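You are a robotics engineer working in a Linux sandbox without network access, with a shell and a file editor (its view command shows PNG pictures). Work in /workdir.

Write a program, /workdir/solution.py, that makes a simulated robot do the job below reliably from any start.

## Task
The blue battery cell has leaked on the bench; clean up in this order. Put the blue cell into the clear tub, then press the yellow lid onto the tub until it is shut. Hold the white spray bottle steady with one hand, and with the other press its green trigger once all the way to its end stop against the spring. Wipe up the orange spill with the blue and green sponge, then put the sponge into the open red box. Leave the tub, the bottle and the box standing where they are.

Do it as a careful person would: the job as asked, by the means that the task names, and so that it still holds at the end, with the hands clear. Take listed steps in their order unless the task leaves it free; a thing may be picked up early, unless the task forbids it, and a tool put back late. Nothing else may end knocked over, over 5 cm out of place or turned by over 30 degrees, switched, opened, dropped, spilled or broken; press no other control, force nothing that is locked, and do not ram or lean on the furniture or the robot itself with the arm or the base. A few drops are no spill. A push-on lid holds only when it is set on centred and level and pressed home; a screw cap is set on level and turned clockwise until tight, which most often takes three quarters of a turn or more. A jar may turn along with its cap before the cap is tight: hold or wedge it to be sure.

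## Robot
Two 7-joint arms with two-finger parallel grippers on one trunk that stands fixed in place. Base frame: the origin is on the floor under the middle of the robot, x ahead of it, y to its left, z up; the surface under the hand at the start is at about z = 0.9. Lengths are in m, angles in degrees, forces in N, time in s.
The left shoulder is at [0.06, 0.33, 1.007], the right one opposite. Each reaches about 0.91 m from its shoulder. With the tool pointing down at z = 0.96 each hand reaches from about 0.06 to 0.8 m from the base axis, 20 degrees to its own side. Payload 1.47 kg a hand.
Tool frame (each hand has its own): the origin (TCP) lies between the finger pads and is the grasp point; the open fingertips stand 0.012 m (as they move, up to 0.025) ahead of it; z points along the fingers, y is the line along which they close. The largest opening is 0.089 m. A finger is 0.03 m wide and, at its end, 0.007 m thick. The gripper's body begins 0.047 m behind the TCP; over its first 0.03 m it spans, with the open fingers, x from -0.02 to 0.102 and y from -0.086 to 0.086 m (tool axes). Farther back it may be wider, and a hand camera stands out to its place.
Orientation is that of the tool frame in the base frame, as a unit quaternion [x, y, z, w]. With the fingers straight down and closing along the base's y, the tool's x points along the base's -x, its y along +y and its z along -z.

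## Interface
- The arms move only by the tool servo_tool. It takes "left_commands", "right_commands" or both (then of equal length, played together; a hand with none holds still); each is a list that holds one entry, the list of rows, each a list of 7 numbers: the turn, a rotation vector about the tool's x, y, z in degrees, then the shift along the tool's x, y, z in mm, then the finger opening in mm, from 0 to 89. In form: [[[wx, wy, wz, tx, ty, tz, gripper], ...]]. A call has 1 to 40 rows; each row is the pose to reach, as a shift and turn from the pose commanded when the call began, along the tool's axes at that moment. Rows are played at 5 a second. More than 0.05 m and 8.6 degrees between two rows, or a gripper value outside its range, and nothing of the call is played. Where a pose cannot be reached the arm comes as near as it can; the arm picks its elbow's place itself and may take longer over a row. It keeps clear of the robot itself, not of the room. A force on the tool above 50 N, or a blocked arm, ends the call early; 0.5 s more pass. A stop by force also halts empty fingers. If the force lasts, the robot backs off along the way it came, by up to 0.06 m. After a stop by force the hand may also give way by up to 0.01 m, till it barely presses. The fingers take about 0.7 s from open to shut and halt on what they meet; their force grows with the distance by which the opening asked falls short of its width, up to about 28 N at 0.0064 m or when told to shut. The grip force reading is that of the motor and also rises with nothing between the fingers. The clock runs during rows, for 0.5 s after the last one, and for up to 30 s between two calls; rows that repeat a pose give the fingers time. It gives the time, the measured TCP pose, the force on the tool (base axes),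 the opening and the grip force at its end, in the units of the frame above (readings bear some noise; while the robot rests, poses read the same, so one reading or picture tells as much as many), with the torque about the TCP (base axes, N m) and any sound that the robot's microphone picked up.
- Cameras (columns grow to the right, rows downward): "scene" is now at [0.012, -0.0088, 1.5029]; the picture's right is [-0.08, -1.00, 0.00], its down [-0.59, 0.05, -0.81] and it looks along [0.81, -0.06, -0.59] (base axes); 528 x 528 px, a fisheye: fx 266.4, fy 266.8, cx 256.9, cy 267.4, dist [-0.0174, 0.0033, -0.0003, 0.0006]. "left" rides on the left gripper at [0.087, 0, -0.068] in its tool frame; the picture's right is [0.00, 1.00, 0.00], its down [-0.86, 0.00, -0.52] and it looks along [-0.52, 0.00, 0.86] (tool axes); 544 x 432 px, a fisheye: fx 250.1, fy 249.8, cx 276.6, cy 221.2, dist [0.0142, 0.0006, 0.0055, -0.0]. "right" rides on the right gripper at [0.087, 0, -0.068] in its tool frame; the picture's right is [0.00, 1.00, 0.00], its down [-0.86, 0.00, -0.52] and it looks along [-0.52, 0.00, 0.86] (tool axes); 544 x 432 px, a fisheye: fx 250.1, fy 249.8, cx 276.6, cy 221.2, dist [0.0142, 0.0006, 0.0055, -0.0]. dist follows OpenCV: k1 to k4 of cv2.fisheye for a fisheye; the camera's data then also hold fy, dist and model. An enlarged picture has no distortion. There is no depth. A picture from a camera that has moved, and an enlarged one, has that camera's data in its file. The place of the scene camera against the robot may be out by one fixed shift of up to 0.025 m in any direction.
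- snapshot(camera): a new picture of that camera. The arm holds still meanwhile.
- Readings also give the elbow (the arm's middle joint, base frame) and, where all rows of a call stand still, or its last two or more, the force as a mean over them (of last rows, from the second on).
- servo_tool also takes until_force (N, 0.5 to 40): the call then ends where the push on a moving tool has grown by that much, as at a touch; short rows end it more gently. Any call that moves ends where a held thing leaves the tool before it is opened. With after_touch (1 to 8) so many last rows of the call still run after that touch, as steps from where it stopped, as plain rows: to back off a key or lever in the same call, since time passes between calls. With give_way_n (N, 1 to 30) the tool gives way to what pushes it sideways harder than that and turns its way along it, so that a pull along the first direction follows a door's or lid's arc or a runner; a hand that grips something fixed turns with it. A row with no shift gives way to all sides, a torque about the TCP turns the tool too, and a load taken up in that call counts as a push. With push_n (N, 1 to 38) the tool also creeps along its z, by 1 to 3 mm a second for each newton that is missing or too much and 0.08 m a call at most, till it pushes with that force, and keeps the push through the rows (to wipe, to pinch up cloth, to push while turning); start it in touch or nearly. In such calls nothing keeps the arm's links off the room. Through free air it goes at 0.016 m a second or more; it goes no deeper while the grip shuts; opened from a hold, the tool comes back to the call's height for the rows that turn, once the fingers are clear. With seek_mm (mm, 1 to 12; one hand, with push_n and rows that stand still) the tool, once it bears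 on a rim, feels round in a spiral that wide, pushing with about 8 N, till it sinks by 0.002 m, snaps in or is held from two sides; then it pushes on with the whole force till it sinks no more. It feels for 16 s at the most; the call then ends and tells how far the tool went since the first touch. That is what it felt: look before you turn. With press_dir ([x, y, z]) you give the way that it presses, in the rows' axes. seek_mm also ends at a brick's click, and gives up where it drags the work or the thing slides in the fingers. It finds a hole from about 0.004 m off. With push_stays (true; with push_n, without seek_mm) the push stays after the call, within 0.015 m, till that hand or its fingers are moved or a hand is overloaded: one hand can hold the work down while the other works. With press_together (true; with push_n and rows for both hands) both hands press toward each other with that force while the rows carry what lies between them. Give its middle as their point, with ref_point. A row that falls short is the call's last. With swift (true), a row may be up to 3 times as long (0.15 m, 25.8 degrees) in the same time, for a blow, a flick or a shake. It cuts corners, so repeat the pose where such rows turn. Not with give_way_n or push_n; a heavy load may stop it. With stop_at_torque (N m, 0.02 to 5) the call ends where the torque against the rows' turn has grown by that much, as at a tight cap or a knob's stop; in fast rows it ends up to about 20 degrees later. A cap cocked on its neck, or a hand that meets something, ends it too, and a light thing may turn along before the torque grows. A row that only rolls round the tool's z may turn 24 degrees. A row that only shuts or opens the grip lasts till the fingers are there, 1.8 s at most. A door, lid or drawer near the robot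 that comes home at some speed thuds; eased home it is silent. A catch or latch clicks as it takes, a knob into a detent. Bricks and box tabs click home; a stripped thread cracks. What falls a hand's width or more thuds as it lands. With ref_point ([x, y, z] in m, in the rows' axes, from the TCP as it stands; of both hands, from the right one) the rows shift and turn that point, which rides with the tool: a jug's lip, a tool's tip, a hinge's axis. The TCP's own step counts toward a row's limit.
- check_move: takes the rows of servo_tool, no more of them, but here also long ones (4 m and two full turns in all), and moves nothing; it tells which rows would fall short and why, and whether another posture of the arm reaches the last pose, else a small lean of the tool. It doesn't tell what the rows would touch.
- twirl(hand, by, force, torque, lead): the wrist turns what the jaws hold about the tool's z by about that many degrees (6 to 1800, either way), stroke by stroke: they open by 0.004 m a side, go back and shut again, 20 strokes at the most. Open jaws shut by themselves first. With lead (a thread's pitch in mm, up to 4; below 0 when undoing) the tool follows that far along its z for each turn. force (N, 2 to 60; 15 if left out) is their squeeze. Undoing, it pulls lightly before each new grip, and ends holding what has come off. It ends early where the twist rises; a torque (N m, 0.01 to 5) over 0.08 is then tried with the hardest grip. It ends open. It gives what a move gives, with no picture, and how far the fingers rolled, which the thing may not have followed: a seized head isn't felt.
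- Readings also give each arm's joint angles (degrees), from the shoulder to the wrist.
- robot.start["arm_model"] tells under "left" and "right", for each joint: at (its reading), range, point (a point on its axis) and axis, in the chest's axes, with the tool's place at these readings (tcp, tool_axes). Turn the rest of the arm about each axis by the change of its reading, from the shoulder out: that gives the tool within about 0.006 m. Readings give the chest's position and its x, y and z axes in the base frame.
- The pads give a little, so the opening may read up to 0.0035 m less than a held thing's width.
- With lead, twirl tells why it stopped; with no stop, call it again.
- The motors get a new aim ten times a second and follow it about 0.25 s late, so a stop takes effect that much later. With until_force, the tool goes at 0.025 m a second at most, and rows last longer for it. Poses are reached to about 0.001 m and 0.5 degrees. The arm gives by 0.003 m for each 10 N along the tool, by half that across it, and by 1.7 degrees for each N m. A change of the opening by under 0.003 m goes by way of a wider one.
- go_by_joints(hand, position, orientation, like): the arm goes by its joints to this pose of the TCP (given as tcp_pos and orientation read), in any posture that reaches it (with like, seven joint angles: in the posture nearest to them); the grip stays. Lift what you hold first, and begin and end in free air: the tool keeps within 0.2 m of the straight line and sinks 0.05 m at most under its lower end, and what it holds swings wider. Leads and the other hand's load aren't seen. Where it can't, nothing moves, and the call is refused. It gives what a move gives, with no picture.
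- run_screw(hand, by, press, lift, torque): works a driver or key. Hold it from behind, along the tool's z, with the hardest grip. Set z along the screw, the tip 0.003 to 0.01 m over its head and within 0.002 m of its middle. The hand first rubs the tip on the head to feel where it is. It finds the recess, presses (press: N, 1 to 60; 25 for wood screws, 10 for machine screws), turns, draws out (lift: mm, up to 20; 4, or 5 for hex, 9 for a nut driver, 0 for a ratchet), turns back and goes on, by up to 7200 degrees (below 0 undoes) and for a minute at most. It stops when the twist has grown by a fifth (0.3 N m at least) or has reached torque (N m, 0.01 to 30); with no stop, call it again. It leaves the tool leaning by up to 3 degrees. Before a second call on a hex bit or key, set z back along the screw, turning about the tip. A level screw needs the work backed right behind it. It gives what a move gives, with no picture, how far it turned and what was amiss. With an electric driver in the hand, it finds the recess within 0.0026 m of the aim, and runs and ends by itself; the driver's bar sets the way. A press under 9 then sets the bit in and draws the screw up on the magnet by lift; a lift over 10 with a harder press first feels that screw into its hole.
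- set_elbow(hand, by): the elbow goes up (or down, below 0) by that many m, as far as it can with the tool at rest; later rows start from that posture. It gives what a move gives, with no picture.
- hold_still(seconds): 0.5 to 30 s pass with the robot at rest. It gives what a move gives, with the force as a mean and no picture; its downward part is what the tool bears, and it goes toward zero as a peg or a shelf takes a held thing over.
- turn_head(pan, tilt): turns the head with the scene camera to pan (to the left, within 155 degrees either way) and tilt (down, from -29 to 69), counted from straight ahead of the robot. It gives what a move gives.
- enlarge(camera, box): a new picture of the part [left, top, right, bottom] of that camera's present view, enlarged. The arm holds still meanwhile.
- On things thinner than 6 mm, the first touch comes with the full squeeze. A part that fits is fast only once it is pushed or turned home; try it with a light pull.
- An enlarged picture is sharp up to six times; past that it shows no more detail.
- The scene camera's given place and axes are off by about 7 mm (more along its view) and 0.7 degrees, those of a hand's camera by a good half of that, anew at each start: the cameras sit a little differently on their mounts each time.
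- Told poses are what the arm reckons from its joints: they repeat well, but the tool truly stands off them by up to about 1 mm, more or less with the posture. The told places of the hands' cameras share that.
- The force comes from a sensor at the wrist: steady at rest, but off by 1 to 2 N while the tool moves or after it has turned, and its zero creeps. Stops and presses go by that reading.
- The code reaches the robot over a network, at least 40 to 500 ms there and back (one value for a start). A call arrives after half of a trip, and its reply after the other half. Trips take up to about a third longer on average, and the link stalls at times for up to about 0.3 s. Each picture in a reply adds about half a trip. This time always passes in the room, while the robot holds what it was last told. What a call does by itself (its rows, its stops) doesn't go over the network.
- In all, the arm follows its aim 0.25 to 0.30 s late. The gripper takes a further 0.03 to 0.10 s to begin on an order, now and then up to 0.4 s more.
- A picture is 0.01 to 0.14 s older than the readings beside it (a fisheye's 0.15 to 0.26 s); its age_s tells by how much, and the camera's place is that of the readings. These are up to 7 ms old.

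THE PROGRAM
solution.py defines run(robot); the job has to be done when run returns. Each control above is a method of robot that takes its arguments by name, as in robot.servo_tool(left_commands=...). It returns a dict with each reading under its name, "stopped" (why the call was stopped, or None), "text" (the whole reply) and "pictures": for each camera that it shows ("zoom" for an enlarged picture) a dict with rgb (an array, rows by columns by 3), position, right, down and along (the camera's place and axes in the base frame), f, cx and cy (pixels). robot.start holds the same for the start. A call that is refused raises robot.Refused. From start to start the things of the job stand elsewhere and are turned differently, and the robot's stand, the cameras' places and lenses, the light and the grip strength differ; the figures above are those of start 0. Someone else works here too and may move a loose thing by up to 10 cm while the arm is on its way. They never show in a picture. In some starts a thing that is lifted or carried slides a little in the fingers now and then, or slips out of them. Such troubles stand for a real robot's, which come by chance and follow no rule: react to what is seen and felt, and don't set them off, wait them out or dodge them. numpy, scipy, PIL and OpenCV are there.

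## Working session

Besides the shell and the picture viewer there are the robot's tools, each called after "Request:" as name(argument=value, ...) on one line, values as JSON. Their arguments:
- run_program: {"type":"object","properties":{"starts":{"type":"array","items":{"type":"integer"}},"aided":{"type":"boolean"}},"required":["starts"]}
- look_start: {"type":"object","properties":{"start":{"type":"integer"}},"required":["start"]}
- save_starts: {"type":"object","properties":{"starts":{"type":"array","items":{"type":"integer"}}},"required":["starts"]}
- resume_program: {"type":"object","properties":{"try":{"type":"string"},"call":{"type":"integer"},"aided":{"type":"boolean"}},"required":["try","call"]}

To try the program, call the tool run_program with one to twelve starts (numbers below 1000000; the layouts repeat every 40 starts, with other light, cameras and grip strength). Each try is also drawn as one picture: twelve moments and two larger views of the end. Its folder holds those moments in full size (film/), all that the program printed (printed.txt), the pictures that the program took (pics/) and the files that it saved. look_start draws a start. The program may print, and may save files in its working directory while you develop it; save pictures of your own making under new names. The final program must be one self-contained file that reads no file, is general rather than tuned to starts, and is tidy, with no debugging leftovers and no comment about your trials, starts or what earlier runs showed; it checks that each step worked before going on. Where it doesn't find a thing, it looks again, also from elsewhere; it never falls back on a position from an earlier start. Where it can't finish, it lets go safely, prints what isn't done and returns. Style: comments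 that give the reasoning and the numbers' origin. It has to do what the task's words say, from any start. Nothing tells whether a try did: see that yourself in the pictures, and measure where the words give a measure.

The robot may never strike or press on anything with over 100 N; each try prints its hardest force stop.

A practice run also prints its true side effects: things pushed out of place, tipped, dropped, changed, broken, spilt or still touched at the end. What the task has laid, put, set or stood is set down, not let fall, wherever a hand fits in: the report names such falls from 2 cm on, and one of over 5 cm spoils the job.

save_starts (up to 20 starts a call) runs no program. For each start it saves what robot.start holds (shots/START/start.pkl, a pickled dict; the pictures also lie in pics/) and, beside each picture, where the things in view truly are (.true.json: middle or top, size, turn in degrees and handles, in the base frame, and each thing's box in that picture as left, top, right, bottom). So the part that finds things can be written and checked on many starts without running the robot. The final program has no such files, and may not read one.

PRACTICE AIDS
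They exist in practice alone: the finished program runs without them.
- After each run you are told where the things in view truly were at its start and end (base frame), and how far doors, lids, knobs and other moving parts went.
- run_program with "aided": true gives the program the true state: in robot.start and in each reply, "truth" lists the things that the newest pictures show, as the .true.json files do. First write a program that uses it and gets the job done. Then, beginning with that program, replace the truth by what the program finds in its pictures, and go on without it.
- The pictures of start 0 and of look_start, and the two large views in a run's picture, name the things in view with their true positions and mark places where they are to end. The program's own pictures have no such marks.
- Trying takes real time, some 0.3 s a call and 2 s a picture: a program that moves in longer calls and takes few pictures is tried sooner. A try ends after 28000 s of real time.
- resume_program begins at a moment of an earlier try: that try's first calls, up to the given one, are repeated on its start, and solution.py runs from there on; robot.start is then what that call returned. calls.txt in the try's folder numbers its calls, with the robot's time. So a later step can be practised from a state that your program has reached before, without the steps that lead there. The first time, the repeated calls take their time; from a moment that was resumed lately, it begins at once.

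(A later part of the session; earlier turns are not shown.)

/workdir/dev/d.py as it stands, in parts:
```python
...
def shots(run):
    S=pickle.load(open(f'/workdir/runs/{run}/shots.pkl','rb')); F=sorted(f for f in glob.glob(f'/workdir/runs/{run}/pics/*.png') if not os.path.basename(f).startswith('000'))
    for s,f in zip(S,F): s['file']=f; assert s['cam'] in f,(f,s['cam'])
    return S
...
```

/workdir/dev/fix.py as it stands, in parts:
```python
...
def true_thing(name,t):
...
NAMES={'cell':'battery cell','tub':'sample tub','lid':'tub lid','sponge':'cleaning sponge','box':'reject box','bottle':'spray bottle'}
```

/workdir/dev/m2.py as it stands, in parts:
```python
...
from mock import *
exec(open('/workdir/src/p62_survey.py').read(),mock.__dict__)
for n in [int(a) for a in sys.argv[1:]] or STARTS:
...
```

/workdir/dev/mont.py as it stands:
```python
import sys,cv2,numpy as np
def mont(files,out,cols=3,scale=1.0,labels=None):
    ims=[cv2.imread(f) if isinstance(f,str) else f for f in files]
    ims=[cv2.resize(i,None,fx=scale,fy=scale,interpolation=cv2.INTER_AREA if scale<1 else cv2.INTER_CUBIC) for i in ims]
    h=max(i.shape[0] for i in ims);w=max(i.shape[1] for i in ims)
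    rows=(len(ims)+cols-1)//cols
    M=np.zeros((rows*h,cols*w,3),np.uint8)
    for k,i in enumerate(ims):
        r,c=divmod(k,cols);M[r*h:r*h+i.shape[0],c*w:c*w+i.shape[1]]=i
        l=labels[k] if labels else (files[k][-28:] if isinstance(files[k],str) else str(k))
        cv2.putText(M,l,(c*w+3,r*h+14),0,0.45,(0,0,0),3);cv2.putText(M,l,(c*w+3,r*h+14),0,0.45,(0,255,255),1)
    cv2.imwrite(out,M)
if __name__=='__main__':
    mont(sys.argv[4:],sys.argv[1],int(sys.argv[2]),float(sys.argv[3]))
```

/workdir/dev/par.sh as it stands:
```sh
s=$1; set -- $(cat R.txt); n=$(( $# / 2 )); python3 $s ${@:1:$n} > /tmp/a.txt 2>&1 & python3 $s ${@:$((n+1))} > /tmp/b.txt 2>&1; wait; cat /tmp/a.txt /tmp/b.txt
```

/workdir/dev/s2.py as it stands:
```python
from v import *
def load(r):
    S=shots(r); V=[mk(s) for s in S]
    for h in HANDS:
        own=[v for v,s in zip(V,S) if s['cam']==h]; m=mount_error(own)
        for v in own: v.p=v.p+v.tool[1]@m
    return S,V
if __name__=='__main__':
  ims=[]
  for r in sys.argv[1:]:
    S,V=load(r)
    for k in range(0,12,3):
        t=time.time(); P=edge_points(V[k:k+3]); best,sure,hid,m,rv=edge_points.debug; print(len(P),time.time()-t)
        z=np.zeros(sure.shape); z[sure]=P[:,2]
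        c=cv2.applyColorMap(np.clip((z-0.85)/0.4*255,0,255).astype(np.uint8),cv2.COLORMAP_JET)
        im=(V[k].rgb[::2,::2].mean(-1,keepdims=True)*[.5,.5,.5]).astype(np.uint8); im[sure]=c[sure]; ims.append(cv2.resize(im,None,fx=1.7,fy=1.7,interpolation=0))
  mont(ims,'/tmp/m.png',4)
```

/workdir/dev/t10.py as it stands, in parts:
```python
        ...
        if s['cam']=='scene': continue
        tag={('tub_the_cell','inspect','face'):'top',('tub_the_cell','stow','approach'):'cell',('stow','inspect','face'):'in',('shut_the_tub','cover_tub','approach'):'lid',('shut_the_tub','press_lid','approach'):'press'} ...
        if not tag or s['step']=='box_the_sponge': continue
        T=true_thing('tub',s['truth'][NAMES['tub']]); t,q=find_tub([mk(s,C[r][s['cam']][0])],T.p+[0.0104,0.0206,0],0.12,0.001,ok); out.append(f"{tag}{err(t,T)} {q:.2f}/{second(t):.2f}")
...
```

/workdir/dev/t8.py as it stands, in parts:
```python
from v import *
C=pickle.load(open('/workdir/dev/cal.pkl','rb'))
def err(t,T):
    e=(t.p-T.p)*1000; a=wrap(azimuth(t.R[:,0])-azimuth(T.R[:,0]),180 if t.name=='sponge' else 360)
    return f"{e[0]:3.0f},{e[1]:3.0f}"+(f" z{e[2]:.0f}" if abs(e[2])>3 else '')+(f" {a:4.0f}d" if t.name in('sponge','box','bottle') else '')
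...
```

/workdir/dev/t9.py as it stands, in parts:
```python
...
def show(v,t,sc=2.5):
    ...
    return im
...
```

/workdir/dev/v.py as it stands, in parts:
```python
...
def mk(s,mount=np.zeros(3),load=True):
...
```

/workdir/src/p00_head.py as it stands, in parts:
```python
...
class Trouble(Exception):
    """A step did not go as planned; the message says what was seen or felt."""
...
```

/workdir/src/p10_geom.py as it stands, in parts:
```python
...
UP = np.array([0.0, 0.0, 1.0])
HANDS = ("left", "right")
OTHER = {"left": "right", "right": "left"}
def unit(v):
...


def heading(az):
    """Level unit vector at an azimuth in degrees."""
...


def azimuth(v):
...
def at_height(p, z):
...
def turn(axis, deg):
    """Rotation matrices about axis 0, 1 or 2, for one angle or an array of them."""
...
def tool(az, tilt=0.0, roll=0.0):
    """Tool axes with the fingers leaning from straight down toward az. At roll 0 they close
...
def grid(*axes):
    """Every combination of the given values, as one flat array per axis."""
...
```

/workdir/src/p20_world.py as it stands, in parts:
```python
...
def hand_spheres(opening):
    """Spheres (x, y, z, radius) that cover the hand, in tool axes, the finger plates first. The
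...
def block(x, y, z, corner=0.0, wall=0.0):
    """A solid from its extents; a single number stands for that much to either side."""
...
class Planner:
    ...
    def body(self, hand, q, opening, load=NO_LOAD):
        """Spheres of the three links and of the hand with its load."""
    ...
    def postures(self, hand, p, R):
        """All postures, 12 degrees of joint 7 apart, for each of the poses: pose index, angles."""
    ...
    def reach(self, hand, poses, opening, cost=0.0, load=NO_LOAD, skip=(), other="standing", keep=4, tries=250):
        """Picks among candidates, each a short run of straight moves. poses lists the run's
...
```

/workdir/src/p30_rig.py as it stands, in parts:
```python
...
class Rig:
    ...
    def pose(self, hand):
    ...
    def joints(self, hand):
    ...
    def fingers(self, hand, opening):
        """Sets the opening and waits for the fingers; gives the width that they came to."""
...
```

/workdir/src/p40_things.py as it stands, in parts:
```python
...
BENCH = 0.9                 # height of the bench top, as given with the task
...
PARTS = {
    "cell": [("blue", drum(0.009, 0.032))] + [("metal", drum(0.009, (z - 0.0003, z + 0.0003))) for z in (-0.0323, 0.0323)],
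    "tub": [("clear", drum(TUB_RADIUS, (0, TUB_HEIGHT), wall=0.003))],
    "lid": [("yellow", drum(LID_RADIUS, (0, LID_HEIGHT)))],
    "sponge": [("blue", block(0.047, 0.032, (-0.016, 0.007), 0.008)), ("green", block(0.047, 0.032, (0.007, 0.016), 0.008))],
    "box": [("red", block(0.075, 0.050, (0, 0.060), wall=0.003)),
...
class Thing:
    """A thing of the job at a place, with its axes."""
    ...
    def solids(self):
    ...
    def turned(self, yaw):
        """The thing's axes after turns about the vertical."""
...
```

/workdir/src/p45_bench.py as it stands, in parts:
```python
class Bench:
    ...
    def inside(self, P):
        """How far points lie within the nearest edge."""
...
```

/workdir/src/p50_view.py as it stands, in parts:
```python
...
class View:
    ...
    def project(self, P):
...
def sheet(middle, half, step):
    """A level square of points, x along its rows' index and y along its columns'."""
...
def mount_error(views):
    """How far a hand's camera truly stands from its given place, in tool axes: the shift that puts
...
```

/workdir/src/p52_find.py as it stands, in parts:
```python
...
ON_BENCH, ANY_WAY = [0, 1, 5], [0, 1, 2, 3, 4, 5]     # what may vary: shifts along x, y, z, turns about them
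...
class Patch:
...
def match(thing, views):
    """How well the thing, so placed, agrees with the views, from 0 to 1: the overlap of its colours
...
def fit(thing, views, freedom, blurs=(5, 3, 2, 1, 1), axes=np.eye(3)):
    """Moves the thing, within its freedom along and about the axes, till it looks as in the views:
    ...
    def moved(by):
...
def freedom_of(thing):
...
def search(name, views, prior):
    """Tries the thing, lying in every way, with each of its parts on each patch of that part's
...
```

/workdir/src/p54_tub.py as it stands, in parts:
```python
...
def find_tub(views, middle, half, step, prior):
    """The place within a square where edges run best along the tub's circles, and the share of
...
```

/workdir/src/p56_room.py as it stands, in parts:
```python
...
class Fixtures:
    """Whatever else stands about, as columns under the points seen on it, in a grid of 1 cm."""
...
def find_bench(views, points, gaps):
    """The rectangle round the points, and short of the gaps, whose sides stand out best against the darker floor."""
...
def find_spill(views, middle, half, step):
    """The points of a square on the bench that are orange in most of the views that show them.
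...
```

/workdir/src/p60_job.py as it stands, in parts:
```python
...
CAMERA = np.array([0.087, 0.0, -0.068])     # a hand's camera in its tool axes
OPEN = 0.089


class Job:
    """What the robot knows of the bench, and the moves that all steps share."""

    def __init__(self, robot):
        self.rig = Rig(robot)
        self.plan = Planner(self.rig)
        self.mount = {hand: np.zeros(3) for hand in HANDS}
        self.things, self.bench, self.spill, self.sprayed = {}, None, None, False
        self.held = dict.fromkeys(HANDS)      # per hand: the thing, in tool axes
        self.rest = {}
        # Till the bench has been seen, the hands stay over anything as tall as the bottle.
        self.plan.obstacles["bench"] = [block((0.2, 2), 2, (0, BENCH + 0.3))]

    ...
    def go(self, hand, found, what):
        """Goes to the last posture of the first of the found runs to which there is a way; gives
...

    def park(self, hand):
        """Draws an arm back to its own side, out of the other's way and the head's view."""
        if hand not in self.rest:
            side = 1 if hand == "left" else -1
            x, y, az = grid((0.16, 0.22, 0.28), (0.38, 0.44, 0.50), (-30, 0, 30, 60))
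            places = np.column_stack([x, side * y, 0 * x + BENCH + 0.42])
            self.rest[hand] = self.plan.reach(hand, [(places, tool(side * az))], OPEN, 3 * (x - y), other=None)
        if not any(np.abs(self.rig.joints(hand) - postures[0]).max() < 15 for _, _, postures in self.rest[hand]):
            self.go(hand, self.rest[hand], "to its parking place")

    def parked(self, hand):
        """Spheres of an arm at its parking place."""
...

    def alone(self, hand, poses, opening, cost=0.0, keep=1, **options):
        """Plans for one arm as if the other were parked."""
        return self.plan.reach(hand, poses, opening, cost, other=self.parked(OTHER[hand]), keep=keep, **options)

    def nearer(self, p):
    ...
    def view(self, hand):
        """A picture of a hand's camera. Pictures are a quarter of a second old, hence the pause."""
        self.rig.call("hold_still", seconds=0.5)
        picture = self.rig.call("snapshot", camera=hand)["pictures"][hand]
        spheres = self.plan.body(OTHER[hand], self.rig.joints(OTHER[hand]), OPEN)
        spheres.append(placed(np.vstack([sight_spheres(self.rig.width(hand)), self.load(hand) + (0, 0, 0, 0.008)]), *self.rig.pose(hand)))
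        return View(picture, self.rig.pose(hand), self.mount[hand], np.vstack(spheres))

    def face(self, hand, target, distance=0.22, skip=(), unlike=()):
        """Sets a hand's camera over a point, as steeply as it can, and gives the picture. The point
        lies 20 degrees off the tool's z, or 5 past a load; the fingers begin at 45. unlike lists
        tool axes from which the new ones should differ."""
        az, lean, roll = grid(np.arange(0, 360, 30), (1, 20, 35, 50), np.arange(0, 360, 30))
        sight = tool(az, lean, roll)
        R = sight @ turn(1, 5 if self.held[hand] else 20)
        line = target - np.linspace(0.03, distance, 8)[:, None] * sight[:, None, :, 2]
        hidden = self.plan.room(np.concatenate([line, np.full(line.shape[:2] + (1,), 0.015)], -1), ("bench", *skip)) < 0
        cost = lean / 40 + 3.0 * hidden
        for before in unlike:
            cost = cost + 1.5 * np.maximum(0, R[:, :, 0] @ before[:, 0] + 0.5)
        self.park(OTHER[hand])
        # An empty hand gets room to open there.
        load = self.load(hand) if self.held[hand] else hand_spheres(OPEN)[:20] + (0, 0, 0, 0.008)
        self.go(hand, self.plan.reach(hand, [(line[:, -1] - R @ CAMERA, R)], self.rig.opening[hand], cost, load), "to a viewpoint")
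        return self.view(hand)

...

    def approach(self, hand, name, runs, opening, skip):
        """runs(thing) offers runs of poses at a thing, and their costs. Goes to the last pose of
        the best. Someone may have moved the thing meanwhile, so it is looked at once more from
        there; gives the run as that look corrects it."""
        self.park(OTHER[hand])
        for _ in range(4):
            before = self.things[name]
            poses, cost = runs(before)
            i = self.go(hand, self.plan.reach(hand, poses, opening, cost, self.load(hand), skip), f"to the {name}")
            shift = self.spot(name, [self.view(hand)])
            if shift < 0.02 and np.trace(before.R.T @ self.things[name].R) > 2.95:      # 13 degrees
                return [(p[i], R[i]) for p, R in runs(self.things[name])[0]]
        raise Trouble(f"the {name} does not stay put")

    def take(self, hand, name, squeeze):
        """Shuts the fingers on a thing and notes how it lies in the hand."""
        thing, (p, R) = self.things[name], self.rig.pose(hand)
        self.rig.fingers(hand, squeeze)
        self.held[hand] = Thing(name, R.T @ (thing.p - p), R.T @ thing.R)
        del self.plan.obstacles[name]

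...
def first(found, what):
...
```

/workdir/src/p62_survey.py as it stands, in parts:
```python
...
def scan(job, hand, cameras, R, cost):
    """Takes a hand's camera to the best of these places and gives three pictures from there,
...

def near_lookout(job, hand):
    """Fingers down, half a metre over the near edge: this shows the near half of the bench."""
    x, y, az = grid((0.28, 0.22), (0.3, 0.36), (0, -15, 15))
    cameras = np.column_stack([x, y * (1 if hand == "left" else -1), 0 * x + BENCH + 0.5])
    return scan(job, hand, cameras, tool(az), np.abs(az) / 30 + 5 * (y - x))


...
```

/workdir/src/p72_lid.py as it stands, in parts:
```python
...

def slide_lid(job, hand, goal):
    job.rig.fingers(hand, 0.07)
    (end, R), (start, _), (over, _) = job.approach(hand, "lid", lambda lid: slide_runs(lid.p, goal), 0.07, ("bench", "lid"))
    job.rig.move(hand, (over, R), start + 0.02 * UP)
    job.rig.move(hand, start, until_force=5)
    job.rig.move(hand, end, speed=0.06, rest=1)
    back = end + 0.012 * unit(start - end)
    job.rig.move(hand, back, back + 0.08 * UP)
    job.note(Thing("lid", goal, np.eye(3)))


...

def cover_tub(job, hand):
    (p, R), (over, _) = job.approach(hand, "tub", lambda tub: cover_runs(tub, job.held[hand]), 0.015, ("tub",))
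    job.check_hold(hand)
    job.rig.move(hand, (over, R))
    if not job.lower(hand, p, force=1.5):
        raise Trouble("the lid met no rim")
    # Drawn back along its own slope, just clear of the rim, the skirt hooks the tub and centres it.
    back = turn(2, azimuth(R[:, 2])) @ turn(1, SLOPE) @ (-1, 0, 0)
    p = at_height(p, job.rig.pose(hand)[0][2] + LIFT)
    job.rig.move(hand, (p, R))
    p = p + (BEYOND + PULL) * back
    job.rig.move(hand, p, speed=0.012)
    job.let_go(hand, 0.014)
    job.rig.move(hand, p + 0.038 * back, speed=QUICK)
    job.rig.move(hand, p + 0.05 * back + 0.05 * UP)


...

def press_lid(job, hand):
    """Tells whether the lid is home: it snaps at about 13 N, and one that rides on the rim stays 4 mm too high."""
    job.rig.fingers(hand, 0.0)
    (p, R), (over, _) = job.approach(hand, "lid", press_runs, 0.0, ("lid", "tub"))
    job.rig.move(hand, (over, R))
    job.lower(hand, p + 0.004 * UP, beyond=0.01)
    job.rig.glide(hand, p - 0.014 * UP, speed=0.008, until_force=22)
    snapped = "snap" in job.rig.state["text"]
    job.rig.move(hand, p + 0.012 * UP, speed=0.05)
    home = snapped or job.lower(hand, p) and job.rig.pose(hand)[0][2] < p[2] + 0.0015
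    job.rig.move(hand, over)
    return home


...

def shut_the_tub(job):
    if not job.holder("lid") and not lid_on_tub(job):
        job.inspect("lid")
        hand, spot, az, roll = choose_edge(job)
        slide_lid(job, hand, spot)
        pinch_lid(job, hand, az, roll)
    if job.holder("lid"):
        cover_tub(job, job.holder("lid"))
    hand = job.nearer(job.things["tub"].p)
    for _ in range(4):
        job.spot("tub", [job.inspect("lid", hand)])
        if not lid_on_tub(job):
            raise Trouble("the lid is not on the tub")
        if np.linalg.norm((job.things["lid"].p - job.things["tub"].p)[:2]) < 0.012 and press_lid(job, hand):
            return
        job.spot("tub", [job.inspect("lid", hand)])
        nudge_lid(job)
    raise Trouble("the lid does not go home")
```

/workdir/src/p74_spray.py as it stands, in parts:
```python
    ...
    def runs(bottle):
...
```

```bash
cd /workdir; python3 - <<'E'
f='src/p62_survey.py'; s=open(f).read()
a=s.index("def near_lookout")
s=s[:a]+'''def near_lookout(job, hand, drift):
    """Fingers down, half a metre over the near edge: this shows the near half of the bench."""
    x, y, az = grid((0.28, 0.22, 0.16), (0.3, 0.36), (0, -15, 15))
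    cameras = np.column_stack([x, y * (1 if hand == "left" else -1), 0 * x + BENCH + 0.5]) + drift
    return scan(job, hand, cameras, tool(az), np.abs(az) / 30 + 5 * (y - x))


def far_lookout(job, hand, middle):
    """Camera on top and as far out as the arm goes, to one side of the middle: the far half."""
    ahead, aside, tilt, az = grid(np.arange(-0.3, 0.11, 0.05), (0.28, 0.2, 0.1), (30, 40, 50), (0, -20, 20))
    way = azimuth(middle)
    cameras = at_height(middle, BENCH + 0.48) + ahead[:, None] * heading(way) + aside[:, None] * heading(way + (90 if hand == "left" else -90))
    return scan(job, hand, cameras, tool(way + az, tilt, 180), tilt / 40 + np.abs(az) / 40 - 8 * (ahead + aside))


def look_round(job):
    """Each hand's pictures from its near and its far lookout. Every further round looks from
    places 8 cm off in a new direction, so what was hidden may show."""
    drift = 0.08 * heading(140 * job.rounds) * (job.rounds > 0)
    job.rounds += 1
    views = {hand: near_lookout(job, hand, drift) for hand in sorted(HANDS, key=lambda h: -abs(job.rig.pose(h)[0][1]))}
    if job.bench is None:
        find_things(job, ("box", "lid", "sponge"), [own[0] for own in views.values()])
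    middle = np.mean([thing.p for thing in job.things.values()] or [(0.55, 0, BENCH)], 0) + drift
    for hand in sorted(HANDS, key=lambda h: np.linalg.norm(middle - job.rig.arms[h].shoulder)):
        views[hand] += far_lookout(job, hand, middle)
    return views


def find_things(job, names, views):
    """Notes those of the named things that show anywhere in the views. The things of one job lie
    together, so a place 0.8 m from the others counts half; that rules out look-alikes in the room."""
    for name in names:
        middle = np.mean([thing.p for thing in job.things.values()] or [(0.55, 0, BENCH)], 0)
        job.find(name, views, middle, 1.0, lambda places: 1 / (1 + ((places - middle) ** 2).sum(-1) / 0.8 ** 2))


def survey(job):
    """Finds the bench, the things, the spill, and everything else that stands in the way."""
    for hand in HANDS:
        job.rig.fingers(hand, OPEN)
    own = look_round(job)
    for hand, views in own.items():
        error = mount_error(views)
        job.mount[hand] = job.mount[hand] + error
        for view in views:
            view.p = view.p + view.tool[1] @ error
    triples = [views[k:k + 3] for views in own.values() for k in (0, 3)]
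    points, gaps = (np.vstack(column) for column in zip(*map(edge_points, triples)))
    views = [triple[0] for triple in triples]
    job.plan.obstacles.pop("fixtures", None)
    find_things(job, ("box", "lid", "sponge"), views)
    job.bench = find_bench(views, np.array([job.things[name].p for name in ("box", "lid", *job.things)]), gaps)
    find_things(job, ("sponge", "bottle", "cell", "tub"), views)
    # What was seen within 2 cm of a thing is that thing; near a shoulder it is the arm.
    room = job.plan.room(np.column_stack([points, 0 * points[:, 0]])[:, None], ("bench",))
    apart = np.min([np.linalg.norm(points - arm.shoulder, axis=1) for arm in job.rig.arms.values()], 0)
    job.plan.obstacles.update(bench=job.bench.solids(), fixtures=[Fixtures(points[(room > 0.02) & (apart > 0.17)])])
    places, wet = find_spill(views, job.bench.p, 0.8, 0.004)
    patches, _ = ndimage.label(wet & (job.bench.inside(places) > 0))
    sizes = np.bincount(patches[patches > 0], minlength=1)
    missing = [name for name in PARTS if name not in job.things] + ["spill"] * int(sizes.max() < 20)
    if missing:
        raise Trouble("not found: " + ", ".join(missing))
    job.spill = places[patches == sizes.argmax()]
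'''
open(f,'w').write(s)

f='src/p60_job.py'; s=open(f).read()
s=s.replace('''OPEN = 0.089

''','''OPEN = 0.089
# The least match that counts as a find: about two thirds of what each thing gets in plain sight.
ENOUGH = {"box": 0.55, "lid": 0.55, "sponge": 0.5, "bottle": 0.42, "cell": 0.4, "tub": 0.26}


class Things(dict):
    def __missing__(self, name):
        raise Trouble(f"the {name} has not been found")

''')
s=s.replace("self.things, self.bench, self.spill, self.sprayed = {}, None, None, False","self.things, self.bench, self.spill = Things(), None, None\n        self.rounds, self.sprayed = 0, False")
s=s.replace("[block((0.2, 2), 2, (0, BENCH + 0.3))]","[block((0.2, 2), 2, (0, BENCH + 0.28))]")
a=s.index("    def park(self"); b=s.index("    def alone(")
s=s[:a]+'''    def parking(self, hand):
        """Postures of an arm drawn back to its own side, out of the other's way."""
        if not self.rest.get(hand):
            side = 1 if hand == "left" else -1
            x, y, az = grid((0.16, 0.22, 0.28), (0.38, 0.44, 0.50), (-30, 0, 30, 60))
            places = np.column_stack([x, side * y, 0 * x + BENCH + 0.42])
            self.rest[hand] = self.plan.reach(hand, [(places, tool(side * az))], OPEN, 3 * (x - y), other=None)
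        return self.rest[hand]

    def park(self, hand):
        if not any(np.abs(self.rig.joints(hand) - postures[0]).max() < 15 for _, _, postures in self.parking(hand)):
            self.go(hand, self.parking(hand), "to its parking place")

'''+s[b:]
s=s.replace('''        return self.plan.reach(hand, poses, opening, cost, other=self.parked(OTHER[hand]), keep=keep, **options)''',
'''        other = self.plan.body(OTHER[hand], first(self.parking(OTHER[hand]), "parking place")[2][0], OPEN)
        return self.plan.reach(hand, poses, opening, cost, other=np.concatenate(other), keep=keep, **options)''')
s=s.replace('''        spheres = self.plan.body(OTHER[hand], self.rig.joints(OTHER[hand]), OPEN)
''','''        spheres = self.plan.body(OTHER[hand], self.rig.joints(OTHER[hand]), OPEN) + self.plan.body(hand, self.rig.joints(hand), OPEN)[:2]
''')
a=s.index("    def face(self"); b=s.index("    def take(")
s=s[:a]+'''    def face(self, hand, target, name="", slant=0, unlike=()):
        """Sets a hand's camera 0.22 m from a point of the named thing, as nearly at that slant from
        the vertical as it can, and gives the picture. The point lies 20 degrees off the tool's z,
        or as far from a load; the fingers begin at 45. The view should differ from those in unlike."""
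        az, lean, roll = grid(np.arange(0, 360, 30), (1, 20, 35, 50, 65), np.arange(0, 360, 30))
        sight, load = tool(az, lean, roll), self.load(hand)
        aside = np.degrees(np.arctan2(CAMERA[0] - load[:, 0] - load[:, 3], load[:, 2] - CAMERA[2]))
        R = sight @ turn(1, np.clip(aside.min(initial=40) - 20, -8, 20))
        line = target - np.linspace(0.03, 0.22, 8)[:, None] * sight[:, None, :, 2]
        hidden = self.plan.room(np.concatenate([line, np.full(line.shape[:2] + (1,), 0.015)], -1), ("bench", name)) < 0
        cost = np.abs(lean - slant) / 40 + 3.0 * hidden
        for view in unlike:
            cost = cost + 4 * np.maximum(0, sight[:, :, 2] @ unit(target - view.p) - 0.6)
        self.park(OTHER[hand])
        if not self.held[hand]:      # an empty hand gets room to open there
            load = hand_spheres(OPEN)[:20] + (0, 0, 0, 0.008)
        self.go(hand, self.plan.reach(hand, [(line[:, -1] - R @ CAMERA, R)], self.rig.opening[hand], cost, load), "to a viewpoint")
        return self.view(hand)

    def find(self, name, views, middle, radius, likely=lambda places: 1.0):
        """Notes a thing if the views show it within that radius, on the bench and not inside
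        anything else; tells whether they do. Where it was last is tried first."""
        def prior(places):
            free = np.linalg.norm((places - middle)[..., :2], axis=-1) < radius
            if self.bench:
                probes = np.concatenate([places + 0.012 * UP, 0 * places[..., :1]], -1)[..., None, :]
                free &= (self.bench.inside(places) > -0.01) & (self.plan.room(probes, ("bench", "cell", name)) > 0.004)
            return free * likely(places)

        if name == "tub":
            thing, quality = find_tub(views, middle, radius, 0.001 if radius < 0.2 else 0.003, prior)
        else:
            thing, quality = search(name, views, prior)
            if name in self.things:
                same = fit(self.things[name], views, freedom_of(self.things[name]))
                thing, quality = max((thing, quality - 0.03), (same, match(same, views)), key=lambda found: found[1])
        if quality > ENOUGH[name]:
            self.note(thing)
        return quality > ENOUGH[name]

    def spot(self, name, views):
        """Finds a thing within the 10 cm by which someone may have moved it. Gives how far it is
        from where it was, or None if it does not show."""
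        before = self.things[name].p
        return np.linalg.norm(self.things[name].p - before) if self.find(name, views, before, 0.125) else None

    def inspect(self, name, hand=None, slant=0, unlike=()):
        """Looks at a thing from close by; from another side if it does not show, and again if it
        has been moved out of the picture's middle. Gives the picture."""
        vain = list(unlike)
        for _ in range(3):
            target = self.things[name].middle()
            view = self.face(hand or self.nearer(target), target, name, slant, vain)
            shift = self.spot(name, [view])
            if shift is None:
                vain.append(view)
            elif shift < 0.04:
                return view
        raise Trouble(f"the {name} is not where it was")

    def approach(self, hand, name, runs, opening, skip):
        """runs(thing) offers runs of poses at a thing, and their costs. Goes to the last pose of
        the best. Someone may have moved the thing meanwhile, so it is looked at once more from
        there, or from near by; gives the run as that look corrects it."""
        self.park(OTHER[hand])
        looked = False
        for _ in range(4):
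            before = self.things[name]
            poses, cost = runs(before)
            i = self.go(hand, self.plan.reach(hand, poses, opening, cost, self.load(hand), skip), f"to the {name}")
            shift = self.spot(name, [self.view(hand)])
            if shift is None and not looked:
                self.inspect(name, hand, 30)
                looked = True
            elif shift is None or shift < 0.02 and np.trace(before.R.T @ self.things[name].R) > 2.95:      # 13 degrees
                return [(p[i], R[i]) for p, R in runs(self.things[name])[0]]
        raise Trouble(f"the {name} does not stay put")

'''+s[b:]
open(f,'w').write(s)
E
cd dev; cat > s7.py <<'E'
# evaluate Job.find on the logged close views of runs 010/012 (start from a pose 5 mm / 4 deg off)
from v import *
from t8 import err
C=pickle.load(open('/workdir/dev/cal.pkl','rb'))
class J(Job):
    def __init__(s): s.things=Things(); s.bench=None
    def note(s,t): s.things[t.name]=t
WHAT={('tub_the_cell','pick'):'cell',('wipe','pick'):'sponge',('shut_the_tub','slide_lid'):'lid',('shut_the_tub','press_lid'):'lid',('spray','spray'):'bottle',('box_the_sponge','stow'):'box',('tub_the_cell','stow'):'tub',('shut_the_tub','cover_tub'):'tub'}
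for r in sys.argv[1:]:
    out=[]
    for s in shots(r):
        if s['cam']=='scene': continue
        k=WHAT.get((s['step'],s['by'][-2])) if s['by'][-1]=='approach' else 'cell' if s['by'][-3:]==['stow','inspect','face'] and s['step']=='tub_the_cell' else None
        if not k: continue
        v=mk(s,C[r][s['cam']][0]); T=true_thing(k,s['truth'][NAMES[k]]); j=J(); j.note(Thing(k,T.p+[0.004,-0.003,0],T.turned(4) if k not in('lid','tub','cell') else T.R))
        sh=j.spot(k,[v]); t=j.things[k]; q=match(t,[v]) if k!='tub' else find_tub([v],t.p,0.003,0.001,lambda p:1)[1]
        out.append(f"{k[:2]} {err(t,T).replace(' ','') if sh is not None else 'NO'} q{q*100:.0f}")
    print(r[2:3]+'_'+r[9:],' | '.join(out),flush=True)
E
ls ../runs | grep '^01[02]' > R.txt; sh par.sh s7.py
```

```text
0_1 ce 0,-0 q92 | tu -2,-2 q49 | ce NO q0 | li 1,0 q96 | tu 1,0 q33 | li -1,1 q94 | bo -1,-7-6d q70 | sp 4,-01d q74 | bo -5,23d q88
0_10 ce -1,-1 q86 | tu -1,-2 q60 | ce NO q0 | li -0,0 q95 | bo -5,-0-1d q43 | sp -1,-00d q97 | bo 3,1-0d q93
0_17 ce -0,0 q92 | li 0,1 q97 | sp 3,12d q70
0_2 ce 1,-1 q93 | tu 1,-2 q57 | ce NO q0 | li 0,-0 q96 | bo 7,-36d q74 | sp 0,-00d q88 | bo 1,-21d q89
0_20 ce -0,1 q93 | tu 1,2 q65 | ce NO q0 | li 1,0 q98 | tu 0,1 q36 | li -1,0 q97 | sp 3,01d q88
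0_25 ce 1,-0 q93 | tu -2,-1 q56 | ce NO q0 | li 0,0 q96 | bo 11,312d q64
0_3 ce 1,-2 q82 | tu 2,-1 q55 | ce NO q0 | li 1,1 q96 | tu -1,1 q36 | li -13,-5 q82 | bo 2,00d q81 | sp 0,-1-2d q75 | bo 3,-1-1d q93
0_34 ce -0,2 q93 | tu -2,1 q61 | ce NO q0 | li -0,0 q97 | bo -0,-1-0d q77 | sp 1,-01d q97 | bo 4,-14d q86
0_5 ce 2,0 q92 | tu 1,-1 q59 | ce NO q0 | li 2,2 q97 | tu 2,1 q39 | li 1,1 q96 | bo NO q3 | bo -107,-2-26d q91
0_6 ce 0,-0 q83 | tu 1,-3 q63 | ce NO q0 | li -0,-3 q96 | tu 2,0 q32 | li -0,-3 q95 | sp -2,00d q93 | bo -1,5174d q68
0_7 ce 0,-0 q92 | tu 2,1 q56 | ce NO q0 | li -1,-0 q98 | tu -1,2 q48 | li -0,-0 q95 | bo -1,22d q81 | sp -0,1-0d q92 | bo 1,1-0d q94
0_9 ce -1,-0 q93 | tu -1,0 q55 | ce NO q0 | li 0,1 q97 | bo 4,11d q69 | bo 2,-21d q94
2_1 ce 0,-1 q93 | tu -1,-3 q47 | ce NO q0 | li 1,0 q96 | tu 1,1 q37 | li 1,2 q97 | bo 5,23d q69 | sp 2,-11d q73 | sp 2,-01d q73 | bo -3,-31d q89
2_11 ce -1,-0 q82 | tu 0,1 q64 | ce -78,-114z-27 q43 | li -0,-0 q97 | tu 0,1 q35 | li -1,0 q97 | bo 3,02d q68 | sp 2,-00d q92 | bo -1,20d q95
2_12 ce -1,-1 q83 | tu 0,1 q53 | ce NO q0 | li -0,-2 q97 | tu 1,0 q41 | li -1,-3 q98 | bo 4,-32d q57 | sp -0,-10d q96 | bo -3,-2-1d q96
2_14 ce 0,-0 q93 | tu 0,-1 q63 | ce NO q0 | li 0,1 q98 | tu 1,1 q47 | li -0,1 q97 | bo 5,-02d q68 | sp -1,-1-0d q95 | bo -2,2-2d q95
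2_16 ce 0,-1 q91 | tu 0,-2 q62 | ce NO q0 | li 1,0 q97 | tu 0,2 q41 | li -0,1 q97 | bo 1,-20d q81 | sp 2,-11d q91 | bo 1,1-1d q92
2_19 ce 1,1 q93 | tu 2,0 q61 | ce NO q0 | li 0,-0 q97 | tu 1,2 q38 | li -0,2 q97 | bo -1,42d q79 | sp 1,11d q95 | bo 1,0-0d q97
2_2 ce 0,-1 q93 | tu 0,-2 q55 | ce NO q0 | li 0,-0 q96 | tu -1,-1 q41 | li 1,-0 q96 | bo 6,-36d q74 | sp 0,23d q72 | bo 4,-22d q93
2_22 ce 0,-0 q92 | tu 1,-1 q65 | ce NO q0 | li 0,1 q96 | tu -2,1 q47 | li -2,1 q99 | bo 7,79d q60 | sp 3,2-1d q71 | bo 4,01d q93
2_3 ce 1,-1 q84 | tu 2,-2 q57 | ce NO q0 | li 1,1 q96 | tu -1,1 q38 | li 2,1 q97 | bo 3,0-0d q74 | sp 2,1-0d q96 | sp 2,20d q96 | bo -2,76d q80
2_30 ce 0,-1 q93 | tu 0,-1 q56 | ce NO q0 | li 1,1 q97 | tu 1,2 q49 | li 1,-1 q97 | bo -4,4-1d q56 | sp 3,-01d q91 | bo -1,20d q94
2_36 ce 2,2 q93 | tu 1,2 q63 | ce NO q0 | li 1,2 q96 | tu 0,1 q39 | li 1,2 q97 | bo NO q0 | sp 2,2-1d q73 | bo -90,96-23d q95
2_4 ce 1,-2 q84 | tu 1,-1 q63 | ce NO q0 | li 1,-1 q97 | tu 2,1 q33 | li 2,-1 q97 | bo 1,-61d q83 | sp 2,-11d q91 | bo 2,5-2d q90
```

```bash
cd /workdir/dev; cat > s8.py <<'E'
from t9 import *
C=pickle.load(open('/workdir/dev/cal.pkl','rb'))
ims=[];L=[]
for r in ('010_start1','012_start11','012_start14','012_start36','010_start5','010_start6'):
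    for s in shots(r):
        if s['cam']=='scene': continue
        k='cell' if s['by'][-3:]==['stow','inspect','face'] and s['step']=='tub_the_cell' else 'box' if s['by'][-3:-1]==['wipe','inspect'] and s is [x for x in shots(r)][0] or (s['by'][-3:-1]==['wipe','inspect'] and not any(l.startswith(r[-3:]+' box') for l in L)) or s['by'][-2:]==['stow','approach'] and s['step']=='box_the_sponge' else None
        if not k: continue
        v=mk(s,C[r][s['cam']][0]); T=true_thing(k,s['truth'][NAMES[k]]); ims.append(show(v,T,2.7)); L.append(f"{r[-3:]} {k} q{match(T,[v]):.2f}")
mont(ims,'/tmp/m.png',6,1,L)
E
python3 s8.py
```

```text
(no output)
```

View /tmp/m.png

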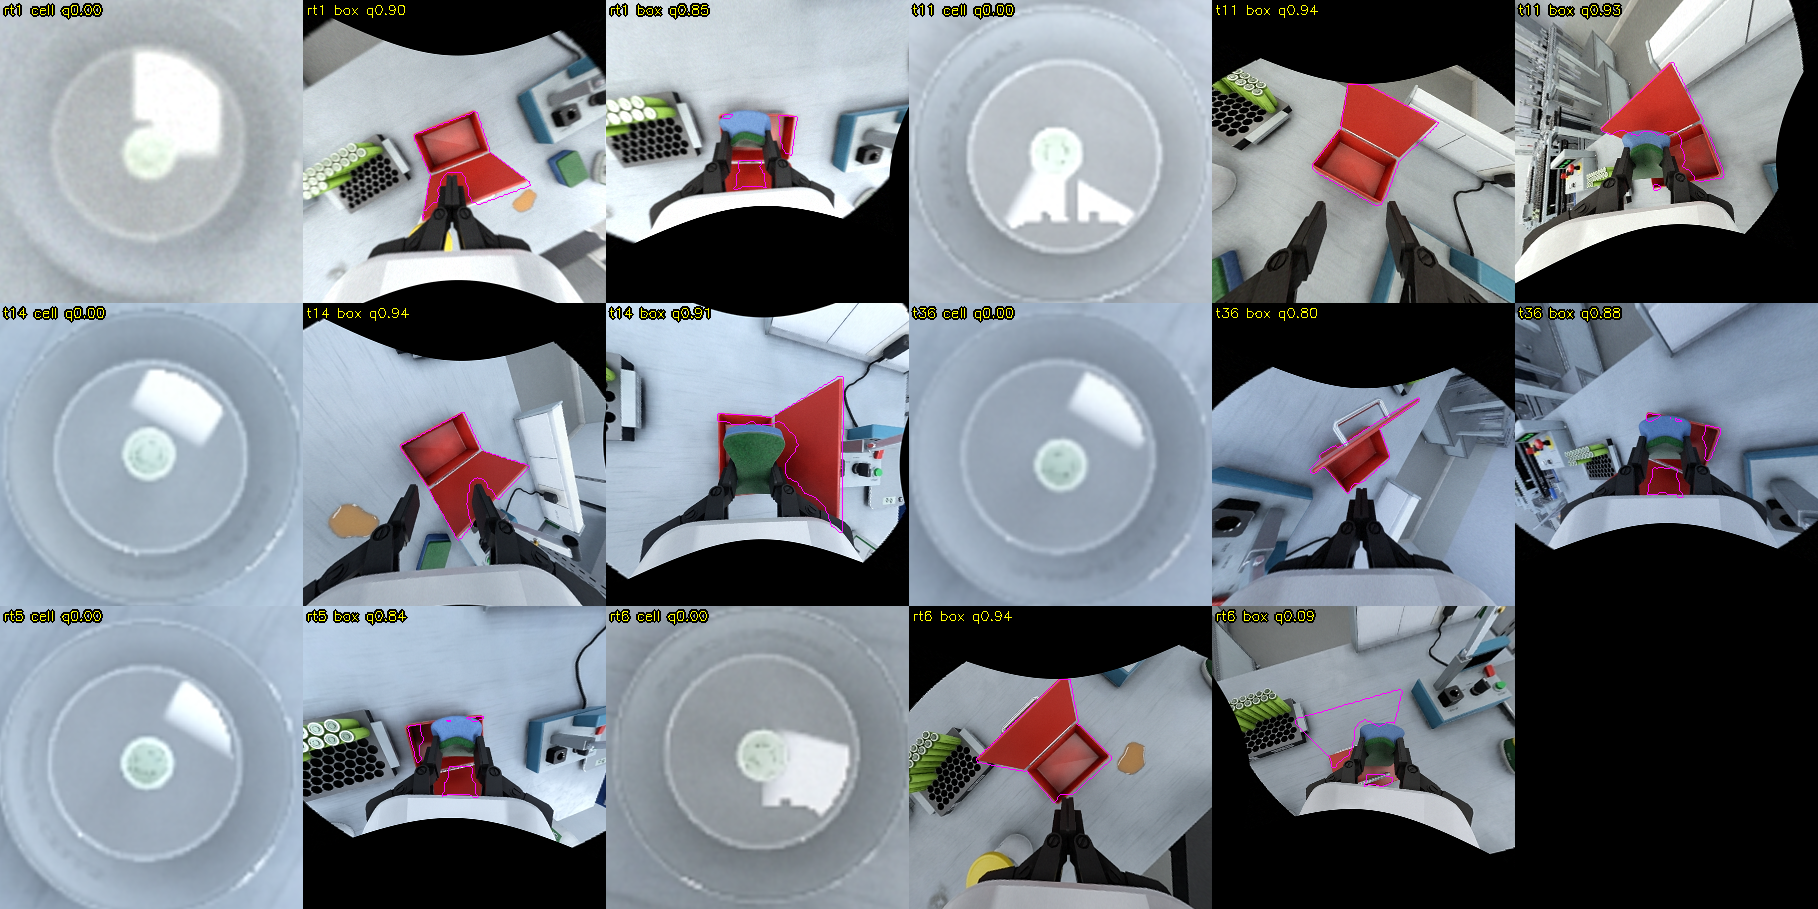

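```bash
cd /workdir/dev; cat > s9.py <<'E'
from s2 import *
from scipy.optimize import minimize
C=pickle.load(open('/workdir/dev/cal.pkl','rb')); D=[]
for r in RUNS[12:]:
    s=[s for s in shots(r) if s['by'][-3:-1]==['wipe','inspect']][0]; D.append(([mk(s,C[r][s['cam']][0])],true_thing('box',s['truth'][NAMES['box']])))
for r in ('1','10','21','28','36','5','6','7','8','35'):
    S,V=load('013_start'+r); D.append((V[::3],true_thing('box',S[-1]['truth'][NAMES['box']])))
def setp(x):
    a,b,h,hy,hz,ang,w,l,t=x; H=np.array([0,hy,hz])/1000,turn(0,ang)
    PARTS['box']=[("red",block(a/1000,b/1000,(0,h/1000),wall=0.003)),("red",block(w/1000,(0,l/1000),(-t/1000,0)).moved(*H)),("metal",block(0.040,(0.050,0.100),(-0.030,-0.004)).moved(*H))]
def f(x): setp(x); return np.mean([match(T,V) for V,T in D])
x=np.array([75,50,60,53,62,75,77,104,4.]); best=f(x); print(best)
for st in (2,1,1,.5):
    for i in range(9):
        for sg in (1,-1):
            while True:
                y=x.copy(); y[i]+=sg*st; q=f(y)
                if q>best+1e-4: x,best=y,q
                else: break
    print(x,best,flush=True)
setp(x); print(*[((fit(T,V,ON_BENCH).p-T.p)[:2]*1000).round() for V,T in D])
PARTS['box'].pop(); print('no handle',np.mean([match(T,V) for V,T in D]),*[((fit(T,V,ON_BENCH).p-T.p)[:2]*1000).round() for V,T in D])
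E
python3 s9.py
```

```text
0.8818520702505651
[ 73.  48.  62.  51.  62.  75.  75. 104.   4.] 0.8991218752820166
[ 72.  48.  62.  51.  62.  75.  75. 104.   4.] 0.9000755153827519
[ 72.  48.  62.  51.  62.  75.  75. 104.   4.] 0.9000755153827519
[ 72.   47.5  62.   51.   62.   75.   75.  104.    4. ] 0.9005232243312662
[2. 1.] [2. 1.] [-1. -1.] [-2.  0.] [3. 2.] [1. 0.] [0. 1.] [-1.  1.] [-4. -0.] [2. 1.] [ 1. -1.] [ 0. -0.] [4. 2.] [ 2. -0.] [ 0. -0.] [4. 4.] [1. 2.] [3. 1.] [ 2. -2.] [-1. -0.] [ 1. -1.] [-0. -0.]
no handle 0.9074947347888481 [2. 1.] [2. 1.] [-1. -1.] [-2.  0.] [3. 2.] [1. 0.] [0. 1.] [-1.  1.] [-2.  2.] [2. 1.] [ 2. -2.] [ 0. -0.] [3. 1.] [ 2. -0.] [-0.  0.] [3. 3.] [0. 2.] [3. 1.] [ 2. -2.] [-1. -1.] [1. 1.] [-0.  1.]
```

```bash
cd /workdir/dev; cat > s10.py <<'E'
from s2 import *
C=pickle.load(open('/workdir/dev/cal.pkl','rb')); ims=[]
for r in ('012_start11','012_start14','012_start12','012_start16'):
    s=[s for s in shots(r) if s['by'][-3:-1]==['wipe','inspect']][0]; v=mk(s,C[r][s['cam']][0]); T=true_thing('box',s['truth'][NAMES['box']])
    if not ims: print(s['truth']['reject box'],s['truth'].get('reject box lid'))
    P=T.p+sheet(np.array([0,0,0.06]),0.09,0.0004)@T.R.T
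    im=cv2.remap(v.rgb[...,::-1].copy(),v.project(P).astype(np.float32),None,cv2.INTER_CUBIC)
    for a,b in ((75,50),(72,47)):
        for sx in (1,-1):
            for sy in (1,-1):
                c=np.array([225+sy*b*2.5,225+sx*a*2.5]).round().astype(int); cv2.line(im,tuple(c),tuple(c-[sy*30,0]),(255,255,0)); cv2.line(im,tuple(c),tuple(c-[0,sx*30]),(255,255,0))
    ims.append(im)
mont(ims,'/tmp/m.png',4)
E
python3 s10.py
```

```text
{'name': 'reject box', 'centre': [0.906, -0.022, 0.93], 'size': [0.15, 0.1, 0.06], 'yaw': -88.0, 'tilt': 0, 'foot_top_z': [0.9, 0.96]} {'name': 'reject box lid', 'centre': [0.976, -0.02, 1.015], 'handles': [[1.008, -0.018, 1.035]], 'moves': 'turns', 'axis': [-0.04, 1.0, 0.0], 'pivot': [0.959, -0.02, 0.962], 'now': 105.0, 'shut_open': [0.0, 105.0]}
```

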